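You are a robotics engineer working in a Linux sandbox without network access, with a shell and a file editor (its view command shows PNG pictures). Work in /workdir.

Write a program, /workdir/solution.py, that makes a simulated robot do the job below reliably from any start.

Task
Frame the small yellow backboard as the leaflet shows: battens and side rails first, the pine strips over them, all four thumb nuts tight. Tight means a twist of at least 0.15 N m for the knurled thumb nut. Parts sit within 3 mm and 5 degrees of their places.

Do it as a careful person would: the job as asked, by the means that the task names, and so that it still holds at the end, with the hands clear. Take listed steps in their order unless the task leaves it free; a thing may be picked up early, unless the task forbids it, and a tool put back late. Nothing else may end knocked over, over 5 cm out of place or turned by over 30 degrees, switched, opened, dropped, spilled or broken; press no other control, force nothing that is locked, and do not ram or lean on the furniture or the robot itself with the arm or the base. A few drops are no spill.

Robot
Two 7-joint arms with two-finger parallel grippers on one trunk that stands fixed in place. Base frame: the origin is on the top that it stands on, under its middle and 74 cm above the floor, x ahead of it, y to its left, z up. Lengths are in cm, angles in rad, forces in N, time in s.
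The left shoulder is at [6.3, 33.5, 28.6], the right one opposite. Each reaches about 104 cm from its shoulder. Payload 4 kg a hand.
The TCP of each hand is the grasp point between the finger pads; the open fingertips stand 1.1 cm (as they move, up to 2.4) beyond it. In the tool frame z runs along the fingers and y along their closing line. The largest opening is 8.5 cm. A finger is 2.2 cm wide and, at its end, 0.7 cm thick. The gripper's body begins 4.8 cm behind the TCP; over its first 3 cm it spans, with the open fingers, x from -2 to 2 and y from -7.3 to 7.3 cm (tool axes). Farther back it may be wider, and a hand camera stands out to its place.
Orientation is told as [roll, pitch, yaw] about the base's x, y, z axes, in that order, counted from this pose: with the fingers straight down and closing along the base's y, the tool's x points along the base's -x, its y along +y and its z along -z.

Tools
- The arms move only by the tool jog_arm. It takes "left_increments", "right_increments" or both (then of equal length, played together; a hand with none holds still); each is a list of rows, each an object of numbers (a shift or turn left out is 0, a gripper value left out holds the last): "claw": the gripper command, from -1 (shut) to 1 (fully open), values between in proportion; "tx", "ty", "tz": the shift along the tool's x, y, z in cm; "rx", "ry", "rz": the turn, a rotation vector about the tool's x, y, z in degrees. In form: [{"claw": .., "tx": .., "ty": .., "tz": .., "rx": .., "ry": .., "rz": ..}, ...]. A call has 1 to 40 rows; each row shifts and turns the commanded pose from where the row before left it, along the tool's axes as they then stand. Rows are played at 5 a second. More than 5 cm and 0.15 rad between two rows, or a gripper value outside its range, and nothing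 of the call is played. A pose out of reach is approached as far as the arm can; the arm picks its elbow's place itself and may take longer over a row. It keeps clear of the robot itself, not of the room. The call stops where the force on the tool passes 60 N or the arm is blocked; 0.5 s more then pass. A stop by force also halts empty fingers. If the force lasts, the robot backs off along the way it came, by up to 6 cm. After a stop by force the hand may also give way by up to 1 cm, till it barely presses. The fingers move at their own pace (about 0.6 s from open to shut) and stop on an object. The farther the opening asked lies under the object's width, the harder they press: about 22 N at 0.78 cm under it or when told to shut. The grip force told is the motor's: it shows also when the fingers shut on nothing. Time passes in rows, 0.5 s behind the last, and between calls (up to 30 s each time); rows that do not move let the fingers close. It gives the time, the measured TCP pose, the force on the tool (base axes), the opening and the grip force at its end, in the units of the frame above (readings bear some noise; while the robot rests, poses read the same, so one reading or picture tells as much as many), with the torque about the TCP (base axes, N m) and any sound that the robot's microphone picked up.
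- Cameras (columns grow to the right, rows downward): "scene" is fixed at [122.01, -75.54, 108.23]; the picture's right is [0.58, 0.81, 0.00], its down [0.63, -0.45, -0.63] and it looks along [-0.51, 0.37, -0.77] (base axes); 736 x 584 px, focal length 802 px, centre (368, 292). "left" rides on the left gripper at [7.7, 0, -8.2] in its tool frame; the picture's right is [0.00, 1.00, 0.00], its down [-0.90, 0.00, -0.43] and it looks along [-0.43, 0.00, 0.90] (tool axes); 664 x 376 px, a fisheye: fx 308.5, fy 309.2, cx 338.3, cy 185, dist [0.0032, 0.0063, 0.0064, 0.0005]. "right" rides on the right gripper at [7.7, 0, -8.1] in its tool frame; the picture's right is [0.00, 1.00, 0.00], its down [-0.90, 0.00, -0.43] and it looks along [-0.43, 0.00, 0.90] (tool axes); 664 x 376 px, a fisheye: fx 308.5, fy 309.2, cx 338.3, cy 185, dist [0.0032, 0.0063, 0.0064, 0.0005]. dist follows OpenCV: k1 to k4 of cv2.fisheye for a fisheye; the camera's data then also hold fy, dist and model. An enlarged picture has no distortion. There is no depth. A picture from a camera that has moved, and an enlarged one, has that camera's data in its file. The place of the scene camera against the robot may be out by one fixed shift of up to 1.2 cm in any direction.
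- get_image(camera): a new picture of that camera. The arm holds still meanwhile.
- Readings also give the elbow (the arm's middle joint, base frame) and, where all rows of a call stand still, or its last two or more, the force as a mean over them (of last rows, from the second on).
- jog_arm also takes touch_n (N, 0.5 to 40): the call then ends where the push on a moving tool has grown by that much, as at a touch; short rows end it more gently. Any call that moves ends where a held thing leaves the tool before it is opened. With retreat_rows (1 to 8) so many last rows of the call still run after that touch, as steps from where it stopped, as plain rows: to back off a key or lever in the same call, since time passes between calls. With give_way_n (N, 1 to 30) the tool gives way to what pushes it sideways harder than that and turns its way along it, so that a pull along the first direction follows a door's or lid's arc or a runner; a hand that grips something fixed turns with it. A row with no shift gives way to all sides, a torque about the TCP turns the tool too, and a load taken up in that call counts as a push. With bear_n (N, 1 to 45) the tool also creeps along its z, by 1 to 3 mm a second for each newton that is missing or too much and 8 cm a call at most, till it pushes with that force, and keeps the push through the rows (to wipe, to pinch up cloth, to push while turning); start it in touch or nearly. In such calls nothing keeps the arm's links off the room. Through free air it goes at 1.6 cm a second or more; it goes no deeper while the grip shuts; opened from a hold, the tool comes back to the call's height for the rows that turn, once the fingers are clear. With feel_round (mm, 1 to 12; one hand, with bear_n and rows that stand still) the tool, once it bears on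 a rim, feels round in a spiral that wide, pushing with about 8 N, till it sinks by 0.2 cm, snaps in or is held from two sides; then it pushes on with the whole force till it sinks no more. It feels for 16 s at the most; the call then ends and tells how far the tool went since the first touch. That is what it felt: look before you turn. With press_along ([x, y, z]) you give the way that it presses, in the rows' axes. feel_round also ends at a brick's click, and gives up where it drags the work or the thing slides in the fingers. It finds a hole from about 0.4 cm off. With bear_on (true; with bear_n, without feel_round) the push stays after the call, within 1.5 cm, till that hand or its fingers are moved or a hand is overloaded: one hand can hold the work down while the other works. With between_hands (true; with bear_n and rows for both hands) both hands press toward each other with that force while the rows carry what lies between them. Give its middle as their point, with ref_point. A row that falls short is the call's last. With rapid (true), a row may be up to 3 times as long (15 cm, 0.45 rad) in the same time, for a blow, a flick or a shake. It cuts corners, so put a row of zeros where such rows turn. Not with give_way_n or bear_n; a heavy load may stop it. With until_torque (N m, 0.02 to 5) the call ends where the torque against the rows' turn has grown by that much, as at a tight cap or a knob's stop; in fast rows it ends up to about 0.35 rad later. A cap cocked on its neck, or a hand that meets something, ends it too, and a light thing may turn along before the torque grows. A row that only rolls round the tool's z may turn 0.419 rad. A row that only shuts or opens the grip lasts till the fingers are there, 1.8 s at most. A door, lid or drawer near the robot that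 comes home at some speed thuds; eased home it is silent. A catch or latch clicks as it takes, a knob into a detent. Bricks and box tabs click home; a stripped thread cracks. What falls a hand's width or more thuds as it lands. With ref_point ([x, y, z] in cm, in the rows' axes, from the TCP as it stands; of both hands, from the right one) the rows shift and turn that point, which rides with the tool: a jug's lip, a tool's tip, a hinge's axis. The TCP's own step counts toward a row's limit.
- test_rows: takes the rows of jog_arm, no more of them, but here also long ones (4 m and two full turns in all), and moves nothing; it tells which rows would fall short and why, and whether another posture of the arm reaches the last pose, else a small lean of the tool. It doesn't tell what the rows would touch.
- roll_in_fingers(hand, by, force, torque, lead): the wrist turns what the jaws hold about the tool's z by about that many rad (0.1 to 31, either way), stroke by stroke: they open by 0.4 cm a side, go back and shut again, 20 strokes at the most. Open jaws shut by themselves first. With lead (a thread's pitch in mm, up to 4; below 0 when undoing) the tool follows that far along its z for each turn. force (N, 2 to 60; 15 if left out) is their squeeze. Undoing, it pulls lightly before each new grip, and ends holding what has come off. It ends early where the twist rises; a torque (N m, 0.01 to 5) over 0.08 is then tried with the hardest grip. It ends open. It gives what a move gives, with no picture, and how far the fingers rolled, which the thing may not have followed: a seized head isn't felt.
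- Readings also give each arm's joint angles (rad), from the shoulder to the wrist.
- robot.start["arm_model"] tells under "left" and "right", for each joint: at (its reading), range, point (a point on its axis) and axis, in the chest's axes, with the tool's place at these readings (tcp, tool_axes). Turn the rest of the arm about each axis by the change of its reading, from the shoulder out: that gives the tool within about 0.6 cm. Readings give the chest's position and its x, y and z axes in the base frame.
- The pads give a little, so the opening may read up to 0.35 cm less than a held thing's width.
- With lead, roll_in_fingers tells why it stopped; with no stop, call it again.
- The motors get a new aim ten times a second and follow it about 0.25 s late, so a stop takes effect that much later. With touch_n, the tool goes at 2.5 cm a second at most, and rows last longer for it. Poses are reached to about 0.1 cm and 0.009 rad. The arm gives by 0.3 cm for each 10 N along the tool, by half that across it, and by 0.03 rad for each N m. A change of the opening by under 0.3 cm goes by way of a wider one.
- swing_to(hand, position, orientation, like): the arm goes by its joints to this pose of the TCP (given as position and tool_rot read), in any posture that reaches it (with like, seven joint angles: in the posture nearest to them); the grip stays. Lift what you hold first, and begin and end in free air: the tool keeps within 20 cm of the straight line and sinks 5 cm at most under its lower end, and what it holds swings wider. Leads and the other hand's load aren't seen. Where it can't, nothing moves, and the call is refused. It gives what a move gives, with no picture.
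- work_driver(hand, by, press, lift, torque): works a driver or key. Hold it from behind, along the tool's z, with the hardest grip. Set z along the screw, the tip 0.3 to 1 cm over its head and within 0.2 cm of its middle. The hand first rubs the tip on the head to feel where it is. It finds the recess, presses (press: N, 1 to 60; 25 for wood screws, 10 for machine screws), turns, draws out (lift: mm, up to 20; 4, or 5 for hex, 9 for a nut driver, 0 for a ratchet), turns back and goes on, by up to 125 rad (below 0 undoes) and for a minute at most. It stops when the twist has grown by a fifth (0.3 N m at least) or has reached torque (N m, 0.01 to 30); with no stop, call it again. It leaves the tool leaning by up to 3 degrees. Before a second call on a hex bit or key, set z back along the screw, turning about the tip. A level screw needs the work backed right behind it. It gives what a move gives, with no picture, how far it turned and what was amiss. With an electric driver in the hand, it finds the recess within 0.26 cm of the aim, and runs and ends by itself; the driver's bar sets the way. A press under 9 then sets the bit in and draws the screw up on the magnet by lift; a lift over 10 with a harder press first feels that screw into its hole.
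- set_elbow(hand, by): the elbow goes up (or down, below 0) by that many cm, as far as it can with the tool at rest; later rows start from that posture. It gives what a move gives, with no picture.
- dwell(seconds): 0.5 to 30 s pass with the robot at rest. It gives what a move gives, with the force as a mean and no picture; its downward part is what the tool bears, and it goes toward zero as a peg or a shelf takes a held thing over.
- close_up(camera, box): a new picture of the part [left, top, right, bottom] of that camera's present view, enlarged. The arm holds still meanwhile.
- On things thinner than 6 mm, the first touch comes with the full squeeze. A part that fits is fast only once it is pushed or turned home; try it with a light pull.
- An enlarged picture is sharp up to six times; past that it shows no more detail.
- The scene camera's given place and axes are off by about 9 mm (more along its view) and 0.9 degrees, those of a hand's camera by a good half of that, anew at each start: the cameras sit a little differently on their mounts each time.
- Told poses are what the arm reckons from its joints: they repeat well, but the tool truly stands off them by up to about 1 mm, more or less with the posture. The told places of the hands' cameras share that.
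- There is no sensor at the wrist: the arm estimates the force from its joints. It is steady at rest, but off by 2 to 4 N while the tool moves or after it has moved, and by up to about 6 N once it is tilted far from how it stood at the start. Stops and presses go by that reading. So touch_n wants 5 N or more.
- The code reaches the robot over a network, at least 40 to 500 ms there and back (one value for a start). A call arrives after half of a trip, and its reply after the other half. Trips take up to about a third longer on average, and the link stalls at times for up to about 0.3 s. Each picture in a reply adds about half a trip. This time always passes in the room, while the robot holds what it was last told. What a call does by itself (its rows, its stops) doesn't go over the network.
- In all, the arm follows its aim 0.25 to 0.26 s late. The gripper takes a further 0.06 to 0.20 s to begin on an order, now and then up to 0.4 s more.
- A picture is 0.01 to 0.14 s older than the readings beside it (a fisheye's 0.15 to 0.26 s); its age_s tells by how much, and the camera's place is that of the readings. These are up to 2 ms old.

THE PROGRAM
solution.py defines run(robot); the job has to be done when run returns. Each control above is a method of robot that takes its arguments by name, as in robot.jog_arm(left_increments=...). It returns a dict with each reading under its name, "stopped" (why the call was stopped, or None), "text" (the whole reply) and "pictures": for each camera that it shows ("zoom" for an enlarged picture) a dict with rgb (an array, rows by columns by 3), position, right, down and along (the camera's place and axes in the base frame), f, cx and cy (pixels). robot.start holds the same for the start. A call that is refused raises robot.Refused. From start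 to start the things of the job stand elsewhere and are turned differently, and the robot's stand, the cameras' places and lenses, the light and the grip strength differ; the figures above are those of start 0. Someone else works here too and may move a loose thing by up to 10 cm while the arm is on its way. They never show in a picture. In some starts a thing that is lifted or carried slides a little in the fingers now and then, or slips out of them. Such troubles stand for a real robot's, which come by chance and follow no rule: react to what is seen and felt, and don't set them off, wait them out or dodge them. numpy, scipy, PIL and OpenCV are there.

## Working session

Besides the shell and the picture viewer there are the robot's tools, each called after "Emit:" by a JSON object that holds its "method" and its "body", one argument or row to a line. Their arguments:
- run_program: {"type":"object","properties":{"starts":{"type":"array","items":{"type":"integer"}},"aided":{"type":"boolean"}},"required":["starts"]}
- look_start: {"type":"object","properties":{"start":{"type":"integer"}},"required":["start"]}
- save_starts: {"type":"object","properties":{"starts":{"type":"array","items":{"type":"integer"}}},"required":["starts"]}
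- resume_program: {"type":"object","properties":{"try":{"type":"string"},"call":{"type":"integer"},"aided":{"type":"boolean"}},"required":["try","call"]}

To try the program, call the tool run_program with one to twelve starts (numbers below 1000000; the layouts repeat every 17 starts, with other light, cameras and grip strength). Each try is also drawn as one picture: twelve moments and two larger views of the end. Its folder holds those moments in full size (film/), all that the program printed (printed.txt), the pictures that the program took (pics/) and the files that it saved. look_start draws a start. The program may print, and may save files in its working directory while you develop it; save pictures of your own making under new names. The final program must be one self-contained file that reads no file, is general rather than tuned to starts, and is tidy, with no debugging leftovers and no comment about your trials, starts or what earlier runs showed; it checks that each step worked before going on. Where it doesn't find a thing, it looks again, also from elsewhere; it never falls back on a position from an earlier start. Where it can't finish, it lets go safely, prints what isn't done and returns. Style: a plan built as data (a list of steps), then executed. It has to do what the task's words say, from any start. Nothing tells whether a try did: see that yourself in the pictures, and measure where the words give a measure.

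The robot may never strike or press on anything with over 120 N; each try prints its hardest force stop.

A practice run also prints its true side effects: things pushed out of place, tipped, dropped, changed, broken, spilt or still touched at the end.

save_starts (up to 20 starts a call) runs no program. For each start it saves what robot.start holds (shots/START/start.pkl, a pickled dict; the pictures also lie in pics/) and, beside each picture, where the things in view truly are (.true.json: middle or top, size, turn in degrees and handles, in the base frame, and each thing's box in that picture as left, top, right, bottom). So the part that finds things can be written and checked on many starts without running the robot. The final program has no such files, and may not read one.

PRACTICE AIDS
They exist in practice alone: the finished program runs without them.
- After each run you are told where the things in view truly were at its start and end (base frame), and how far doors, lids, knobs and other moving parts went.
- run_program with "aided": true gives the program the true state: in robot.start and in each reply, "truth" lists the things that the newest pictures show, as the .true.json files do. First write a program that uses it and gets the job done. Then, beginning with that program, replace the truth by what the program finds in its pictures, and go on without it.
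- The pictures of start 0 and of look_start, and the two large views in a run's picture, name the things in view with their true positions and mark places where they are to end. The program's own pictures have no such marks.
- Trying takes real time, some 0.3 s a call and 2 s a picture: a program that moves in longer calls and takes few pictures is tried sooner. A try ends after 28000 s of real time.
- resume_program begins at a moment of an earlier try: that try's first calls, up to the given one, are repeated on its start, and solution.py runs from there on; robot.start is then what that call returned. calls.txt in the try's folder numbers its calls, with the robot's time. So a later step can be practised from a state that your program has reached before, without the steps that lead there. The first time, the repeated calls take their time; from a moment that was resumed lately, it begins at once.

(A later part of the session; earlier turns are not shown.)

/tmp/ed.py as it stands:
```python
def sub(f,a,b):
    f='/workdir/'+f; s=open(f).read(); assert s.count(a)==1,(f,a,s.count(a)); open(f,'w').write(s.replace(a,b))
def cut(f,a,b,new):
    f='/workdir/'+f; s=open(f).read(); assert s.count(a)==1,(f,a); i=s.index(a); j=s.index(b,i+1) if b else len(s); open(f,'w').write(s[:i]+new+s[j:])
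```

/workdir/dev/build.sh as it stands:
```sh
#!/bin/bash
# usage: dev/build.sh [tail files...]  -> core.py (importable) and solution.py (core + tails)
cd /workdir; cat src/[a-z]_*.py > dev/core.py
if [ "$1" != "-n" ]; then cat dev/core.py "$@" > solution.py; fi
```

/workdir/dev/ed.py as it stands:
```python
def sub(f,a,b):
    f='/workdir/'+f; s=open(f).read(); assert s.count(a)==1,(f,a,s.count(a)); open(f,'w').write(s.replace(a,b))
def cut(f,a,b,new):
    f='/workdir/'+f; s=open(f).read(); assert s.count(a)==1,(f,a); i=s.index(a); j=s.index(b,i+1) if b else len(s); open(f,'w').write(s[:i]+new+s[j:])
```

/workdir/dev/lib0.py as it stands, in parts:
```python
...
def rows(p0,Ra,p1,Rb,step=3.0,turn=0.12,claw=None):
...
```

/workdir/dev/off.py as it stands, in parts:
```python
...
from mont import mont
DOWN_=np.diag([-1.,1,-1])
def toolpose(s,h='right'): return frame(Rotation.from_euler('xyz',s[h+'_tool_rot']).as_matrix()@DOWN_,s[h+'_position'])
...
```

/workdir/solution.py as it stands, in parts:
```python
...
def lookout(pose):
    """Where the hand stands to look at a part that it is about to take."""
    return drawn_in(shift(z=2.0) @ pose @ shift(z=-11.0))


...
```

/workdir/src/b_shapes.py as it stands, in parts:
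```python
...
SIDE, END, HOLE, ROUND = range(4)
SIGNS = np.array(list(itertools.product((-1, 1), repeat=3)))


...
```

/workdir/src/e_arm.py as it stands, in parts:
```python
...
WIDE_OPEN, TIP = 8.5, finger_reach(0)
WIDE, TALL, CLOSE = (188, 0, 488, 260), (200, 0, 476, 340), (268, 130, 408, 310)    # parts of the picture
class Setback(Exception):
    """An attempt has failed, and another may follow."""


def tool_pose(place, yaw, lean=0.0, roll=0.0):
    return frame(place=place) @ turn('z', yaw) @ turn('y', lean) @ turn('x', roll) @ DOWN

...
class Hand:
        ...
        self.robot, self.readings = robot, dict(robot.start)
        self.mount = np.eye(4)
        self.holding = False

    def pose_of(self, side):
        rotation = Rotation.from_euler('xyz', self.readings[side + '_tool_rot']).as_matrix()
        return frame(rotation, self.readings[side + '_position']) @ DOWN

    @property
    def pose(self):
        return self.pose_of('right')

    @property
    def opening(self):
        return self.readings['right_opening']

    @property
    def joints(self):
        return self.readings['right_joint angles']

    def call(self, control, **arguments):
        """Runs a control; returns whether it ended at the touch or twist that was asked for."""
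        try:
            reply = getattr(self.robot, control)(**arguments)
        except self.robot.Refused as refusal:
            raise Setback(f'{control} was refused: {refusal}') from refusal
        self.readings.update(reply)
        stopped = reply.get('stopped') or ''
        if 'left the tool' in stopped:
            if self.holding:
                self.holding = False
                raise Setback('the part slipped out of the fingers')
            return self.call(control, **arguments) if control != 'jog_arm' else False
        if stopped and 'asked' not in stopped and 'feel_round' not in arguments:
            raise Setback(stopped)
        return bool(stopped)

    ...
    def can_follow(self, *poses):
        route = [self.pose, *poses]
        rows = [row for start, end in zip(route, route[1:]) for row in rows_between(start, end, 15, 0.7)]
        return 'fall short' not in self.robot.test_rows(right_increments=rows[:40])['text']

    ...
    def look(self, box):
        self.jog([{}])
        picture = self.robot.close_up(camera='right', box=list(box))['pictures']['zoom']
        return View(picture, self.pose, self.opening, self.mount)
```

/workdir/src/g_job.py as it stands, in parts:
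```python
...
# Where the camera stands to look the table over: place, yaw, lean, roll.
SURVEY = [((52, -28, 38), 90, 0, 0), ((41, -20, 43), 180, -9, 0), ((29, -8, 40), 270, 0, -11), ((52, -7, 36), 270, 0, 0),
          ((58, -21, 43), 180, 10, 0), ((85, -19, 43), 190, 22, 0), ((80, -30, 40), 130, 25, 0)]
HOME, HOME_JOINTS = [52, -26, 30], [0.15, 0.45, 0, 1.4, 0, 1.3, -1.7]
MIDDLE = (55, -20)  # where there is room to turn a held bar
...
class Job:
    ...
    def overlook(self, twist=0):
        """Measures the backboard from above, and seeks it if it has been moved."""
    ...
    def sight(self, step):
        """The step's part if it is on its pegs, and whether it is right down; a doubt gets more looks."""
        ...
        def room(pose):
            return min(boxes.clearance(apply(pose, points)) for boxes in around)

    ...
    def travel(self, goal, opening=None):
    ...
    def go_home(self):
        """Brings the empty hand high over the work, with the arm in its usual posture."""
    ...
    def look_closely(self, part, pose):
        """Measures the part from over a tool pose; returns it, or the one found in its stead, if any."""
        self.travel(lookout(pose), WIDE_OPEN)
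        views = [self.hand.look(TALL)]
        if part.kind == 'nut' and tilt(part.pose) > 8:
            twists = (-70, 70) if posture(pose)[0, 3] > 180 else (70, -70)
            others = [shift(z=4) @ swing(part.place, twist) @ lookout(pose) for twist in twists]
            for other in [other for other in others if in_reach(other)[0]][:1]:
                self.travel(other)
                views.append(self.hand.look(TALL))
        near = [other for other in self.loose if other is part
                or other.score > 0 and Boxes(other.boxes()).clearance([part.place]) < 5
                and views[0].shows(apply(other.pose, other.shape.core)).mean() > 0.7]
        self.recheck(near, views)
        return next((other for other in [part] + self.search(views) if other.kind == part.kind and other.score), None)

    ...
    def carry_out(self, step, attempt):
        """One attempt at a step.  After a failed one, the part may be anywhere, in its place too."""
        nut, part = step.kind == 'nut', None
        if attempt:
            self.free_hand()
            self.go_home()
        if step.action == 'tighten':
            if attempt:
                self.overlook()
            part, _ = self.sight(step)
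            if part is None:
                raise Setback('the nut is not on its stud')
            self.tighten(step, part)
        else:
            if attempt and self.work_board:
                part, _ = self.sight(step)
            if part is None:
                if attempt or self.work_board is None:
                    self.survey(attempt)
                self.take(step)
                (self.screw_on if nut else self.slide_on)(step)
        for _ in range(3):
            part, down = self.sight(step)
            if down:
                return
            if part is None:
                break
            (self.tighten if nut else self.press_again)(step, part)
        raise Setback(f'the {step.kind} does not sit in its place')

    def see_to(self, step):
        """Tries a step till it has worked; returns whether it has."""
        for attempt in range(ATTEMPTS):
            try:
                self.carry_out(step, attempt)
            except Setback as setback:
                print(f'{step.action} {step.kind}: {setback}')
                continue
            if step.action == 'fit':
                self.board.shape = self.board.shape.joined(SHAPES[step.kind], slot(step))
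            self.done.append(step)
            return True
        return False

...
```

```bash
cd /workdir/dev; cat > e.py <<'E'
from ed import *
sub('src/e_arm.py','''    def call(self, control, **arguments):
        """Runs a control; returns whether it ended at the touch or twist that was asked for."""
        try:
            reply = getattr(self.robot, control)(**arguments)
        except self.robot.Refused as refusal:
            raise Setback(f'{control} was refused: {refusal}') from refusal
        self.readings.update(reply)
''','''    @property
    def wrist_is_over(self):
        """Whether the wrist has gone over to its other side, where the last joint has little room."""
        return abs(self.joints[4]) > 2.0 and self.joints[5] < 0

    def ask(self, control, **arguments):
        try:
            return getattr(self.robot, control)(**arguments)
        except self.robot.Refused as refusal:
            raise Setback(f'{control} was refused: {refusal}') from refusal

    def call(self, control, **arguments):
        """Runs a control; returns whether it ended at the touch or twist that was asked for."""
        reply = self.ask(control, **arguments)
        self.readings.update(reply)
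''')
sub('src/e_arm.py',"self.robot.test_rows(right_increments=rows[:40])","self.ask('test_rows', right_increments=rows[:40])")
sub('src/e_arm.py',"self.robot.close_up(camera='right', box=list(box))","self.ask('close_up', camera='right', box=list(box))")
sub('src/g_job.py','''        self.travel(lookout(pose), WIDE_OPEN)
        views = [self.hand.look(TALL)]
''','''        self.travel(lookout(pose), WIDE_OPEN)
        if self.hand.wrist_is_over:
            self.go_home()
            self.travel(lookout(pose), WIDE_OPEN)
        views = [self.hand.look(TALL)]
''')
sub('src/e_arm.py','''    """An attempt has failed, and another may follow."""
''','''    """An attempt has failed, and another may follow."""


FAILURES = (Setback, ValueError, cv2.error)     # a fit that breaks down fails the attempt too
''')
sub('src/g_job.py','''            except Setback as setback:
                print(f'{step.action} {step.kind}: {setback}')''','''            except FAILURES as failure:
                print(f'{step.action} {step.kind}: {failure}')''')
sub('src/g_job.py','''            except Setback as setback:
                print(f'withdrawing: {setback}')''','''            except FAILURES as failure:
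                print(f'withdrawing: {failure}')''')
E
python3 e.py; cd ..; dev/build.sh; awk 'length>120{print FILENAME": "FNR": "length}' solution.py; python3 - <<'E'
import ast,re,collections
src=open('/workdir/solution.py').read(); t=ast.parse(src)
names=[n.name for n in ast.walk(t) if isinstance(n,(ast.FunctionDef,ast.ClassDef))]
for n in t.body:
    if isinstance(n,ast.Assign):
        names+=[x.id for tg in n.targets for x in ast.walk(tg) if isinstance(x,ast.Name)]
    if isinstance(n,(ast.Import,ast.ImportFrom)): names+=[(a.asname or a.name) for a in n.names]
print('unused',[n for n in names if len(re.findall(r'\b'+n+r'\b',src))<2])
for f in ast.walk(t):
    if isinstance(f,ast.FunctionDef):
        st={x.id for x in ast.walk(f) if isinstance(x,ast.Name) and isinstance(x.ctx,ast.Store)}|{a.arg for a in f.args.args}
        ld={x.id for x in ast.walk(f) if isinstance(x,ast.Name) and isinstance(x.ctx,ast.Load)}
        u=st-ld-{'_','self'}
        if u: print(f.name,u)
import builtins,symtable
g=set(names)|set(dir(builtins))
def walk(s):
    for y in s.get_symbols():
        if y.is_global() and y.is_referenced() and y.get_name() not in g: print('UNDEFINED',s.get_name(),y.get_name())
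    for c in s.get_children(): walk(c)
walk(symtable.symtable(src,'s','exec'))
print(src.count('\n'))
E
grep -n -i -E "start [0-9]|trial|run [0-9]|debug|truth|open\(" solution.py; sed -n '/def glance/,/# ---- moving/p' solution.py
```

```text
solution.py: 1246: 121
unused ['run', 'SIGNS']
UNDEFINED top y
UNDEFINED top x
UNDEFINED top name
UNDEFINED top kind
UNDEFINED top angle
1946
    def glance(self, step, twist):
        """The step's part if one look shows it on its pegs, and how far its highest end stands over its place."""
        nut = step.kind == 'nut'
        view = self.overlook(twist) if step.action == 'fit' and not (nut and twist) else None
        place = self.board.pose @ slot(step)
        if nut:
            self.travel(swing(place[:3, 3], twist) @ upright(place[:3, 3]) @ shift(-1.5, 0, -6.5), WIDE_OPEN)
            view = self.hand.look(CLOSE)
            tries = [Thing('nut', SEATED_NUT, place), Thing('nut', SHAPES['nut'], place @ shift(z=0.6))]
        else:
            tries = [Thing(step.kind, SHAPES[step.kind], place @ shift(z=z) @ turn('y', pitch))
                     for z, pitch in ((0, 0), (-1.2, 0), (0.8, -3), (0.8, 3), (engagement(step), 0))]
        freedom, others = LOOSE * (1, 1, 1, 0.1, 0.1 if nut else 0.2, 0.3), [] if nut else self.occluders()
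        for part in tries:
            if fit(part, [view], COARSE[1:], freedom, others) > 0.85 and not nut:
                break
        part = max(tries, key=lambda part: part.score)
        error = to_twist(invert(place) @ part.pose)
        if part.score < 0.6 or norm(error[:2]) > 0.7 or error[2] < -0.5 or norm(error[3:]) > 0.2:
            return None, np.inf
        return part, error[2] + (0 if nut else abs(error[4]) * KINDS[step.kind].size[0] / 2)

    def sight(self, step):
        """The step's part if it is on its pegs, and whether it is right down; a doubt gets more looks."""
        seen = None
        for twist in (0, -50, 50):
            part, gap = self.glance(step, twist)
            if gap < (0.35 if step.kind == 'nut' else 0.75):
                return part, True
            seen = seen or part
        return seen, False

    # ---- moving about
```

```bash
cd /workdir/dev; cat > e.py <<'E'
from ed import *
sub('src/b_shapes.py',"SIGNS = np.array(list(itertools.product((-1, 1), repeat=3)))\n","")
sub('dev/off.py',"DOWN_=np.diag","SIGNS = np.array(list(itertools.product((-1, 1), repeat=3)))\nDOWN_=np.diag")
sub('src/g_job.py',"""SURVEY = [((52, -28, 38), 90, 0, 0), ((41, -20, 43), 180, -9, 0), ((29, -8, 40), 270, 0, -11), ((52, -7, 36), 270, 0, 0),
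          ((58, -21, 43), 180, 10, 0), ((85, -19, 43), 190, 22, 0), ((80, -30, 40), 130, 25, 0)]""","""SURVEY = [((52, -28, 38), 90, 0, 0), ((41, -20, 43), 180, -9, 0), ((29, -8, 40), 270, 0, -11),
          ((52, -7, 36), 270, 0, 0), ((58, -21, 43), 180, 10, 0), ((85, -19, 43), 190, 22, 0),
          ((80, -30, 40), 130, 25, 0)]""")
sub('src/g_job.py',"""        nut = step.kind == 'nut'
        view = self.overlook(twist) if step.action == 'fit' and not (nut and twist) else None
""","""        nut, view = step.kind == 'nut', self.overlook(twist)
""")
sub('src/g_job.py',"""            if attempt:
                self.overlook()
            part, _ = self.sight(step)
""","""            part, _ = self.sight(step)
""")
E
python3 e.py; cd ..; dev/build.sh; awk 'length>120{print FILENAME": "FNR": "length}' solution.py; python3 -c "import solution"; rm -rf __pycache__; sed -n '/def carry_out/,$p' solution.py; cp solution.py dev/final_v1.py; python3 -c "print([(s,s%17) for s in range(1003,1021)])"
```

```text
    def carry_out(self, step, attempt):
        """One attempt at a step.  After a failed one, the part may be anywhere, in its place too."""
        nut, part = step.kind == 'nut', None
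        if attempt:
            self.free_hand()
            self.go_home()
        if step.action == 'tighten':
            part, _ = self.sight(step)
            if part is None:
                raise Setback('the nut is not on its stud')
            self.tighten(step, part)
        else:
            if attempt and self.work_board:
                part, _ = self.sight(step)
            if part is None:
                if attempt or self.work_board is None:
                    self.survey(attempt)
                self.take(step)
                (self.screw_on if nut else self.slide_on)(step)
        for _ in range(3):
            part, down = self.sight(step)
            if down:
                return
            if part is None:
                break
            (self.tighten if nut else self.press_again)(step, part)
        raise Setback(f'the {step.kind} does not sit in its place')

    def see_to(self, step):
        """Tries a step till it has worked; returns whether it has."""
        for attempt in range(ATTEMPTS):
            try:
                self.carry_out(step, attempt)
            except FAILURES as failure:
                print(f'{step.action} {step.kind}: {failure}')
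                continue
            if step.action == 'fit':
                self.board.shape = self.board.shape.joined(SHAPES[step.kind], slot(step))
            self.done.append(step)
            return True
        return False

    def withdraw(self):
        """Leaves the hand empty and clear of the work."""
        for _ in range(3):
            try:
                self.free_hand()
                return self.go_home()
            except FAILURES as failure:
                print(f'withdrawing: {failure}')


def run(robot):
    job = Job(robot)
    try:
        job.get_ready()
        all(job.see_to(step) for step in PLAN)
    except Setback as setback:
        print(f'getting ready: {setback}')
    job.withdraw()
    left = [f'{step.action} {step.kind}' for step in PLAN if step not in job.done]
    print('Not done: ' + ', '.join(left) if left else 'The backboard is framed and all four nuts are tight.')
[(1003, 0), (1004, 1), (1005, 2), (1006, 3), (1007, 4), (1008, 5), (1009, 6), (1010, 7), (1011, 8), (1012, 9), (1013, 10), (1014, 11), (1015, 12), (1016, 13), (1017, 14), (1018, 15), (1019, 16), (1020, 0)]
```

Emit:
{"method": "run_program", "body": {
  "starts": [1004,1005,1006,1009,1010,1012,1014,1015]
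}}

```text
start 1004: the program ran to its end; ended at 1488 s after 529 calls; force stops 0; side effects: none; picture: runs/023_start1004/film.png
truly, at the start (base frame, cm): small yellow backboard middle [52.0, -12.5, 3.4], turned 0.0 degrees; yellow frame batten middle [33.0, -17.0, 1.8], turned 90.0 degrees; yellow frame batten middle [71.0, -17.0, 1.8], turned 90.0 degrees; brown side rail middle [27.3, -22.1, 1.8], turned -79.0 degrees; brown side rail middle [76.5, -17.0, 1.8], turned 90.0 degrees; short pine cover strip middle [22.0, -17.0, 1.5], turned 90.0 degrees; short pine cover strip middle [82.0, -17.0, 1.5], turned 90.0 degrees; long pine cover strip middle [16.5, -17.0, 1.5], turned 90.0 degrees; long pine cover strip middle [87.5, -17.0, 1.5], turned 90.0 degrees; knurled thumb nut middle [43.4, -25.6, 1.5], turned 73.0 degrees; knurled thumb nut middle [46.8, -31.9, 1.5], turned -175.0 degrees; knurled thumb nut middle [57.6, -35.3, 0.6], turned 59.0 degrees; knurled thumb nut middle [57.8, -28.1, 1.5], turned 79.0 degrees; picture frame leaflet middle [57.0, 12.2, 13.3], turned 3.0 degrees; frame work board middle [52.0, -17.0, 0.5], turned 0.0 degrees
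truly, at the end (base frame, cm): small yellow backboard middle [52.0, -12.5, 3.4], turned 0.0 degrees; yellow frame batten middle [52.1, -21.4, 2.7], turned 0.0 degrees; yellow frame batten middle [52.0, -3.7, 2.7], turned -180.0 degrees; brown side rail middle [39.2, -12.7, 2.7], turned 90.0 degrees; brown side rail middle [64.8, -12.5, 2.7], turned 90.0 degrees; short pine cover strip middle [39.1, -12.7, 4.2], turned 90.0 degrees; short pine cover strip middle [64.8, -12.5, 4.2], turned 91.0 degrees; long pine cover strip middle [51.9, -3.7, 4.2], turned 0.0 degrees; long pine cover strip middle [52.1, -21.4, 4.2], turned 1.0 degrees; knurled thumb nut middle [39.1, -3.9, 5.4], turned -156.0 degrees; knurled thumb nut middle [39.3, -21.5, 5.4], turned 168.0 degrees; knurled thumb nut middle [64.9, -21.2, 5.4], turned 91.0 degrees; knurled thumb nut middle [64.7, -3.6, 5.4], turned -103.0 degrees; frame work board middle [52.0, -17.0, 0.5], turned 0.0 degrees; picture frame leaflet middle [57.0, 12.2, 13.3], turned 3.0 degrees
fit nut: the nut has shifted in the fingers
The backboard is framed and all four nuts are tight.

start 1005: the program ran to its end; ended at 1561 s after 496 calls; force stops 0; side effects: none; picture: runs/023_start1005/film.png
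truly, at the start (base frame, cm): small yellow backboard middle [52.0, -12.5, 3.4], turned 0.0 degrees; yellow frame batten middle [33.0, -17.0, 1.8], turned 90.0 degrees; yellow frame batten middle [71.0, -17.0, 1.8], turned 90.0 degrees; brown side rail middle [27.5, -17.0, 1.8], turned 90.0 degrees; brown side rail middle [76.2, -18.5, 1.8], turned 95.0 degrees; short pine cover strip middle [22.0, -17.0, 1.5], turned 90.0 degrees; short pine cover strip middle [82.0, -17.0, 1.5], turned 90.0 degrees; long pine cover strip middle [10.4, -15.2, 1.2], turned -89.0 degrees; long pine cover strip middle [92.4, -14.3, 1.4], turned -74.0 degrees; knurled thumb nut middle [39.1, -35.7, 0.6], turned 124.0 degrees; knurled thumb nut middle [32.4, -35.2, 0.6], turned -121.0 degrees; knurled thumb nut middle [67.3, -35.7, 0.6], turned 120.0 degrees; knurled thumb nut middle [61.3, -30.5, 1.5], turned 83.0 degrees; picture frame leaflet middle [58.5, 14.6, 13.3], turned 5.0 degrees; frame work board middle [52.0, -17.0, 0.5], turned 0.0 degrees
truly, at the end (base frame, cm): small yellow backboard middle [51.8, -12.6, 3.4], turned -3.0 degrees; yellow frame batten middle [51.3, -21.4, 2.7], turned -3.0 degrees; yellow frame batten middle [52.3, -3.9, 2.7], turned 177.0 degrees; brown side rail middle [39.0, -12.0, 2.7], turned -93.0 degrees; brown side rail middle [64.5, -13.3, 2.7], turned 87.0 degrees; short pine cover strip middle [38.9, -12.0, 4.2], turned 87.0 degrees; short pine cover strip middle [64.6, -13.4, 4.2], turned 87.0 degrees; long pine cover strip middle [52.3, -3.9, 4.2], turned 177.0 degrees; long pine cover strip middle [51.2, -21.4, 4.2], turned -3.0 degrees; knurled thumb nut middle [39.5, -3.1, 5.4], turned 172.0 degrees; knurled thumb nut middle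 [38.5, -20.7, 5.4], turned -83.0 degrees; knurled thumb nut middle [64.0, -22.2, 5.4], turned 135.0 degrees; knurled thumb nut middle [65.1, -4.6, 5.4], turned 67.0 degrees; frame work board middle [52.0, -17.0, 0.5], turned 0.0 degrees
The backboard is framed and all four nuts are tight.

start 1006: the program ran to its end; ended at 367 s after 188 calls; force stops 0; side effects: none; picture: runs/023_start1006/film.png
truly, at the start (base frame, cm): small yellow backboard middle [52.0, -12.5, 3.4], turned 0.0 degrees; yellow frame batten middle [33.0, -17.0, 1.8], turned 90.0 degrees; yellow frame batten middle [71.0, -17.0, 1.8], turned 90.0 degrees; brown side rail middle [27.5, -17.0, 1.8], turned 90.0 degrees; brown side rail middle [76.5, -17.0, 1.8], turned 90.0 degrees; short pine cover strip middle [22.0, -17.0, 1.5], turned 90.0 degrees; short pine cover strip middle [82.0, -17.0, 1.5], turned 90.0 degrees; long pine cover strip middle [15.1, -13.0, 1.5], turned 92.0 degrees; long pine cover strip middle [88.5, -13.1, 1.5], turned -79.0 degrees; knurled thumb nut middle [41.6, -33.7, 1.1], turned -163.0 degrees; knurled thumb nut middle [43.8, -27.9, 1.5], turned 119.0 degrees; knurled thumb nut middle [71.1, -36.1, 0.6], turned -172.0 degrees; knurled thumb nut middle [61.8, -34.3, 1.2], turned 0.0 degrees; picture frame leaflet middle [44.5, 16.3, 13.3], turned -1.0 degrees; frame work board middle [52.0, -17.0, 0.5], turned 0.0 degrees
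truly, at the end (base frame, cm): small yellow backboard middle [71.5, 2.7, 3.2], turned -4.0 degrees; yellow frame batten middle [55.4, -20.0, 1.8], turned -15.0 degrees; yellow frame batten middle [84.3, -12.4, 2.1], turned 70.0 degrees; brown side rail middle [27.5, -17.0, 1.8], turned 90.0 degrees; brown side rail middle [85.0, -16.8, 1.8], turned 70.0 degrees; short pine cover strip middle [22.0, -17.0, 1.5], turned 90.0 degrees; short pine cover strip middle [87.2, -17.8, 1.5], turned 70.0 degrees; long pine cover strip middle [15.1, -13.0, 1.5], turned 92.0 degrees; long pine cover strip middle [92.2, -13.5, 1.5], turned -100.0 degrees; knurled thumb nut middle [41.6, -33.7, 1.1], turned -163.0 degrees; knurled thumb nut middle [43.8, -27.9, 1.5], turned 119.0 degrees; knurled thumb nut middle [71.1, -36.1, 0.6], turned -172.0 degrees; knurled thumb nut middle [61.8, -34.3, 1.2], turned 0.0 degrees; frame work board middle [52.0, -17.0, 0.5], turned 0.0 degrees; picture frame leaflet middle [45.2, 21.2, 13.3], turned 8.0 degrees
fit batten: the part slipped out of the fingers
fit batten: the backboard was not found
fit batten: the backboard was not found
fit batten: the backboard was not found
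fit batten: the backboard was not found
fit batten: the backboard was not found
fit batten: the backboard was not found
fit batten: the backboard was not found
fit batten: the backboard was not found
fit batten: the backboard was not found
Not done: fit batten, fit batten, fit side rail, fit side rail, fit short strip, fit short strip, fit long strip, fit long strip, fit nut, fit nut, fit nut, fit nut, tighten nut, tighten nut, tighten nut, tighten nut

start 1009: the program ran to its end; ended at 1383 s after 464 calls; force stops 0; side effects: none; picture: runs/023_start1009/film.png
truly, at the start (base frame, cm): small yellow backboard middle [52.0, -12.5, 3.4], turned 0.0 degrees; yellow frame batten middle [33.0, -17.0, 1.8], turned 90.0 degrees; yellow frame batten middle [71.0, -17.0, 1.8], turned 90.0 degrees; brown side rail middle [27.5, -17.0, 1.8], turned 90.0 degrees; brown side rail middle [76.6, -24.6, 1.8], turned -98.0 degrees; short pine cover strip middle [22.8, -20.1, 1.5], turned 96.0 degrees; short pine cover strip middle [82.0, -17.0, 1.5], turned 90.0 degrees; long pine cover strip middle [14.0, -9.1, 1.5], turned -102.0 degrees; long pine cover strip middle [98.5, -14.4, 0.6], turned 100.0 degrees; knurled thumb nut middle [43.6, -30.8, 1.5], turned 104.0 degrees; knurled thumb nut middle [36.7, -35.7, 0.6], turned 128.0 degrees; knurled thumb nut middle [69.1, -36.0, 0.6], turned 5.0 degrees; knurled thumb nut middle [54.8, -32.1, 1.5], turned 161.0 degrees; picture frame leaflet middle [58.9, 14.4, 13.3], turned -6.0 degrees; frame work board middle [52.0, -17.0, 0.5], turned 0.0 degrees
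truly, at the end (base frame, cm): small yellow backboard middle [51.5, -11.7, 3.4], turned 0.0 degrees; yellow frame batten middle [51.6, -20.5, 2.7], turned 0.0 degrees; yellow frame batten middle [51.5, -2.9, 2.7], turned -180.0 degrees; brown side rail middle [38.7, -11.8, 2.7], turned -90.0 degrees; brown side rail middle [64.3, -11.7, 2.7], turned -90.0 degrees; short pine cover strip middle [38.7, -11.8, 4.2], turned 90.0 degrees; short pine cover strip middle [64.3, -11.6, 4.2], turned 91.0 degrees; long pine cover strip middle [51.5, -2.9, 4.2], turned -180.0 degrees; long pine cover strip middle [51.6, -20.5, 4.2], turned 0.0 degrees; knurled thumb nut middle [38.6, -3.0, 5.4], turned -95.0 degrees; knurled thumb nut middle [38.8, -20.6, 5.4], turned 156.0 degrees; knurled thumb nut middle [64.4, -20.4, 5.4], turned -26.0 degrees; knurled thumb nut middle [64.2, -2.8, 5.4], turned 9.0 degrees; frame work board middle [52.0, -17.0, 0.5], turned 0.0 degrees
The backboard is framed and all four nuts are tight.

start 1010: the program ran to its end; ended at 1665 s after 552 calls; force stops 0; side effects: none; picture: runs/023_start1010/film.png
truly, at the start (base frame, cm): small yellow backboard middle [52.0, -12.5, 3.4], turned 0.0 degrees; yellow frame batten middle [33.0, -17.0, 1.8], turned 90.0 degrees; yellow frame batten middle [71.0, -17.0, 1.8], turned 90.0 degrees; brown side rail middle [27.5, -17.0, 1.8], turned 90.0 degrees; brown side rail middle [76.5, -17.0, 1.8], turned 90.0 degrees; short pine cover strip middle [22.0, -17.0, 1.5], turned 90.0 degrees; short pine cover strip middle [83.3, -22.7, 1.5], turned 89.0 degrees; long pine cover strip middle [8.8, -13.1, 0.6], turned 85.0 degrees; long pine cover strip middle [92.5, -13.8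, 1.4], turned 76.0 degrees; knurled thumb nut middle [46.6, -33.7, 1.1], turned -173.0 degrees; knurled thumb nut middle [41.8, -34.2, 1.2], turned -175.0 degrees; knurled thumb nut middle [67.6, -35.5, 0.6], turned -90.0 degrees; knurled thumb nut middle [62.5, -32.0, 1.5], turned -55.0 degrees; picture frame leaflet middle [57.4, 15.7, 13.3], turned -11.0 degrees; frame work board middle [52.0, -17.0, 0.5], turned 0.0 degrees
truly, at the end (base frame, cm): small yellow backboard middle [51.9, -12.7, 3.4], turned 0.0 degrees; yellow frame batten middle [51.9, -21.5, 2.7], turned 0.0 degrees; yellow frame batten middle [51.9, -3.9, 2.7], turned 180.0 degrees; brown side rail middle [39.1, -12.7, 2.7], turned -90.0 degrees; brown side rail middle [64.7, -12.7, 2.7], turned 90.0 degrees; short pine cover strip middle [39.0, -12.7, 4.2], turned 90.0 degrees; short pine cover strip middle [64.7, -12.8, 4.2], turned 90.0 degrees; long pine cover strip middle [51.9, -4.0, 4.2], turned 0.0 degrees; long pine cover strip middle [51.9, -21.5, 4.2], turned 0.0 degrees; knurled thumb nut middle [39.1, -21.5, 5.4], turned 91.0 degrees; knurled thumb nut middle [64.7, -21.5, 5.4], turned 80.0 degrees; knurled thumb nut middle [64.7, -3.9, 5.4], turned -58.0 degrees; knurled thumb nut middle [39.1, -3.9, 5.4], turned -42.0 degrees; frame work board middle [52.0, -17.0, 0.5], turned 0.0 degrees
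fit short strip: the fingers missed the short strip
The backboard is framed and all four nuts are tight.

start 1012: the program ran to its end; ended at 1912 s after 753 calls; force stops 0; side effects: none; picture: runs/023_start1012/film.png
truly, at the start (base frame, cm): small yellow backboard middle [52.0, -12.5, 3.4], turned 0.0 degrees; yellow frame batten middle [33.0, -17.0, 1.8], turned 90.0 degrees; yellow frame batten middle [71.0, -17.0, 1.8], turned 90.0 degrees; brown side rail middle [27.5, -17.0, 1.8], turned 90.0 degrees; brown side rail middle [76.8, -23.1, 1.8], turned -100.0 degrees; short pine cover strip middle [22.0, -17.0, 1.5], turned 90.0 degrees; short pine cover strip middle [82.0, -17.0, 1.5], turned 90.0 degrees; long pine cover strip middle [11.3, -14.9, 1.3], turned -100.0 degrees; long pine cover strip middle [93.0, -25.2, 1.4], turned 51.0 degrees; knurled thumb nut middle [46.7, -34.2, 1.2], turned -176.0 degrees; knurled thumb nut middle [27.7, -29.0, 1.5], turned -117.0 degrees; knurled thumb nut middle [70.9, -36.2, 0.6], turned 175.0 degrees; knurled thumb nut middle [62.9, -33.7, 1.1], turned 101.0 degrees; picture frame leaflet middle [44.9, 13.1, 13.3], turned 1.0 degrees; frame work board middle [52.0, -17.0, 0.5], turned 0.0 degrees
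truly, at the end (base frame, cm): small yellow backboard middle [51.9, -12.7, 3.4], turned 1.0 degrees; yellow frame batten middle [52.1, -21.5, 2.7], turned 1.0 degrees; yellow frame batten middle [51.9, -3.9, 2.7], turned -179.0 degrees; brown side rail middle [39.2, -12.8, 2.7], turned -90.0 degrees; brown side rail middle [64.8, -12.4, 2.7], turned -89.0 degrees; short pine cover strip middle [39.1, -12.9, 4.2], turned 91.0 degrees; short pine cover strip middle [64.7, -12.5, 4.2], turned 91.0 degrees; long pine cover strip middle [51.8, -3.8, 4.2], turned -179.0 degrees; long pine cover strip middle [52.1, -21.4, 4.2], turned 1.0 degrees; knurled thumb nut middle [64.9, -21.3, 5.4], turned -148.0 degrees; knurled thumb nut middle [39.3, -21.7, 5.4], turned -153.0 degrees; knurled thumb nut middle [39.0, -4.1, 5.4], turned 42.0 degrees; knurled thumb nut middle [64.6, -3.7, 5.4], turned 173.0 degrees; frame work board middle [52.0, -17.0, 0.5], turned 0.0 degrees; picture frame leaflet middle [44.9, 13.1, 13.3], turned 1.0 degrees
fit nut: the part slipped out of the fingers
fit nut: the nut has shifted in the fingers
fit nut: the part slipped out of the fingers
fit nut: the part slipped out of the fingers
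The backboard is framed and all four nuts are tight.

start 1014: the program ran to its end; ended at 617 s after 236 calls; force stops 0; side effects: none; picture: runs/023_start1014/film.png
truly, at the start (base frame, cm): small yellow backboard middle [52.1, -14.8, 3.4], turned -179.0 degrees; yellow frame batten middle [33.0, -17.0, 1.8], turned 90.0 degrees; yellow frame batten middle [71.0, -17.0, 1.8], turned 90.0 degrees; brown side rail middle [27.5, -17.0, 1.8], turned 90.0 degrees; brown side rail middle [76.5, -17.0, 1.8], turned 90.0 degrees; short pine cover strip middle [22.0, -17.0, 1.5], turned 90.0 degrees; short pine cover strip middle [85.6, -21.6, 1.5], turned 93.0 degrees; long pine cover strip middle [16.5, -17.0, 1.5], turned 90.0 degrees; long pine cover strip middle [90.5, -16.1, 1.5], turned -89.0 degrees; knurled thumb nut middle [11.3, -18.0, 1.1], turned 180.0 degrees; knurled thumb nut middle [46.9, -35.8, 0.6], turned 70.0 degrees; knurled thumb nut middle [56.6, -36.2, 0.6], turned 90.0 degrees; knurled thumb nut middle [63.7, -31.4, 1.5], turned -3.0 degrees; picture frame leaflet middle [50.5, 16.3, 13.3], turned -2.0 degrees; frame work board middle [52.0, -17.0, 0.5], turned 0.0 degrees
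truly, at the end (base frame, cm): small yellow backboard middle [52.1, -14.8, 3.4], turned -179.0 degrees; yellow frame batten middle [33.0, -17.0, 1.8], turned 90.0 degrees; yellow frame batten middle [71.0, -17.0, 1.8], turned 90.0 degrees; brown side rail middle [27.5, -17.0, 1.8], turned 90.0 degrees; brown side rail middle [76.5, -17.0, 1.8], turned 90.0 degrees; short pine cover strip middle [22.0, -17.0, 1.5], turned 90.0 degrees; short pine cover strip middle [85.6, -21.6, 1.5], turned 93.0 degrees; long pine cover strip middle [16.5, -17.0, 1.5], turned 90.0 degrees; long pine cover strip middle [90.5, -16.1, 1.5], turned -89.0 degrees; knurled thumb nut middle [11.3, -18.0, 1.1], turned 180.0 degrees; knurled thumb nut middle [46.9, -35.8, 0.6], turned 70.0 degrees; knurled thumb nut middle [56.6, -36.2, 0.6], turned 90.0 degrees; knurled thumb nut middle [63.7, -31.4, 1.5], turned -3.0 degrees; frame work board middle [52.0, -17.0, 0.5], turned 0.0 degrees; picture frame leaflet middle [50.5, 16.3, 13.3], turned -2.0 degrees
fit batten: the backboard was not found
fit batten: the backboard was not found
fit batten: the backboard was not found
fit batten: the backboard was not found
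fit batten: the backboard was not found
fit batten: the backboard was not found
fit batten: the backboard was not found
fit batten: the backboard was not found
fit batten: the backboard was not found
fit batten: the backboard was not found
Not done: fit batten, fit batten, fit side rail, fit side rail, fit short strip, fit short strip, fit long strip, fit long strip, fit nut, fit nut, fit nut, fit nut, tighten nut, tighten nut, tighten nut, tighten nut

start 1015: the program ran to its end; ended at 1445 s after 508 calls; force stops 0; side effects: none; picture: runs/023_start1015/film.png
truly, at the start (base frame, cm): small yellow backboard middle [55.7, -14.1, 3.4], turned -92.0 degrees; yellow frame batten middle [33.0, -17.0, 1.8], turned 90.0 degrees; yellow frame batten middle [71.0, -17.0, 1.8], turned 90.0 degrees; brown side rail middle [27.5, -17.0, 1.8], turned 90.0 degrees; brown side rail middle [76.5, -17.0, 1.8], turned 90.0 degrees; short pine cover strip middle [21.6, -7.0, 1.5], turned 93.0 degrees; short pine cover strip middle [82.0, -17.0, 1.5], turned 90.0 degrees; long pine cover strip middle [16.5, -17.0, 1.5], turned 90.0 degrees; long pine cover strip middle [90.4, -18.7, 1.5], turned 76.0 degrees; knurled thumb nut middle [12.1, -18.0, 1.5], turned 92.0 degrees; knurled thumb nut middle [39.8, -35.6, 0.6], turned 179.0 degrees; knurled thumb nut middle [66.2, -34.4, 0.6], turned 166.0 degrees; knurled thumb nut middle [61.9, -31.2, 1.5], turned -179.0 degrees; picture frame leaflet middle [54.5, 16.7, 13.3], turned 14.0 degrees; frame work board middle [52.0, -17.0, 0.5], turned 0.0 degrees
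truly, at the end (base frame, cm): small yellow backboard middle [55.8, -14.2, 3.4], turned -92.0 degrees; yellow frame batten middle [47.0, -13.8, 2.7], turned 88.0 degrees; yellow frame batten middle [64.6, -14.5, 2.7], turned 88.0 degrees; brown side rail middle [56.3, -1.4, 2.7], turned -2.0 degrees; brown side rail middle [55.3, -26.9, 2.7], turned 178.0 degrees; short pine cover strip middle [55.3, -27.0, 4.2], turned -2.0 degrees; short pine cover strip middle [56.2, -1.4, 4.2], turned 178.0 degrees; long pine cover strip middle [47.0, -13.9, 4.2], turned -92.0 degrees; long pine cover strip middle [64.5, -14.5, 4.2], turned -92.0 degrees; knurled thumb nut middle [65.1, -1.7, 5.4], turned 41.0 degrees; knurled thumb nut middle [46.5, -26.6, 5.4], turned -112.0 degrees; knurled thumb nut middle [64.1, -27.3, 5.4], turned -163.0 degrees; knurled thumb nut middle [47.5, -1.1, 5.4], turned -107.0 degrees; frame work board middle [52.0, -17.0, 0.5], turned 0.0 degrees
fit batten: the part slipped out of the fingers
The backboard is framed and all four nuts are tight.
```

```bash
cd /workdir; ls; ls dev src; wc -l src/*.py; ls runs | tail -30
```

```text
dev
out.txt
pics
runs
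shots
solution.py
src
start0
dev:
build.sh
core.py
core_old.py
dims.py
e.py
ed.py
f0.py
final_v1.py
gs.py
lg.sh
lib0.py
lq.sh
m.py
m0.png
m1.png
m2.png
mont.py
off.py
op.py
p1.py
p2.py
q.py
sk.py
t1.py
t10.py
t11.py
t12.py
t13.py
t14.py
t15.py
t16.py
t17.py
t18.py
t19.py
t2.py
t20.py
t3.py
t4.py
t5.py
t7.py
t8.py
t9.py
tab.py
trace.py
v1.py
v2.py
v3.py
v4.py
v5.py
v6.py
x1.py
x2.py
x3.py
x4.py
x5.py

src:
a_head.py
b_shapes.py
c_vision.py
d_find.py
e_arm.py
f_plan.py
g_job.py
  102 src/a_head.py
  180 src/b_shapes.py
  166 src/c_vision.py
  291 src/d_find.py
  211 src/e_arm.py
  290 src/f_plan.py
  703 src/g_job.py
 1943 total
020_start258
020_start262
020_start264
020_start266
020_start267
020_start268
020_start269
020_start271
021_start264
022_start273
022_start274
022_start275
022_start277
022_start278
022_start279
022_start281
022_start283
022_start284
022_start286
022_start287
022_start288
023_start1004
023_start1005
023_start1006
023_start1009
023_start1010
023_start1012
023_start1014
023_start1015
tmp
```

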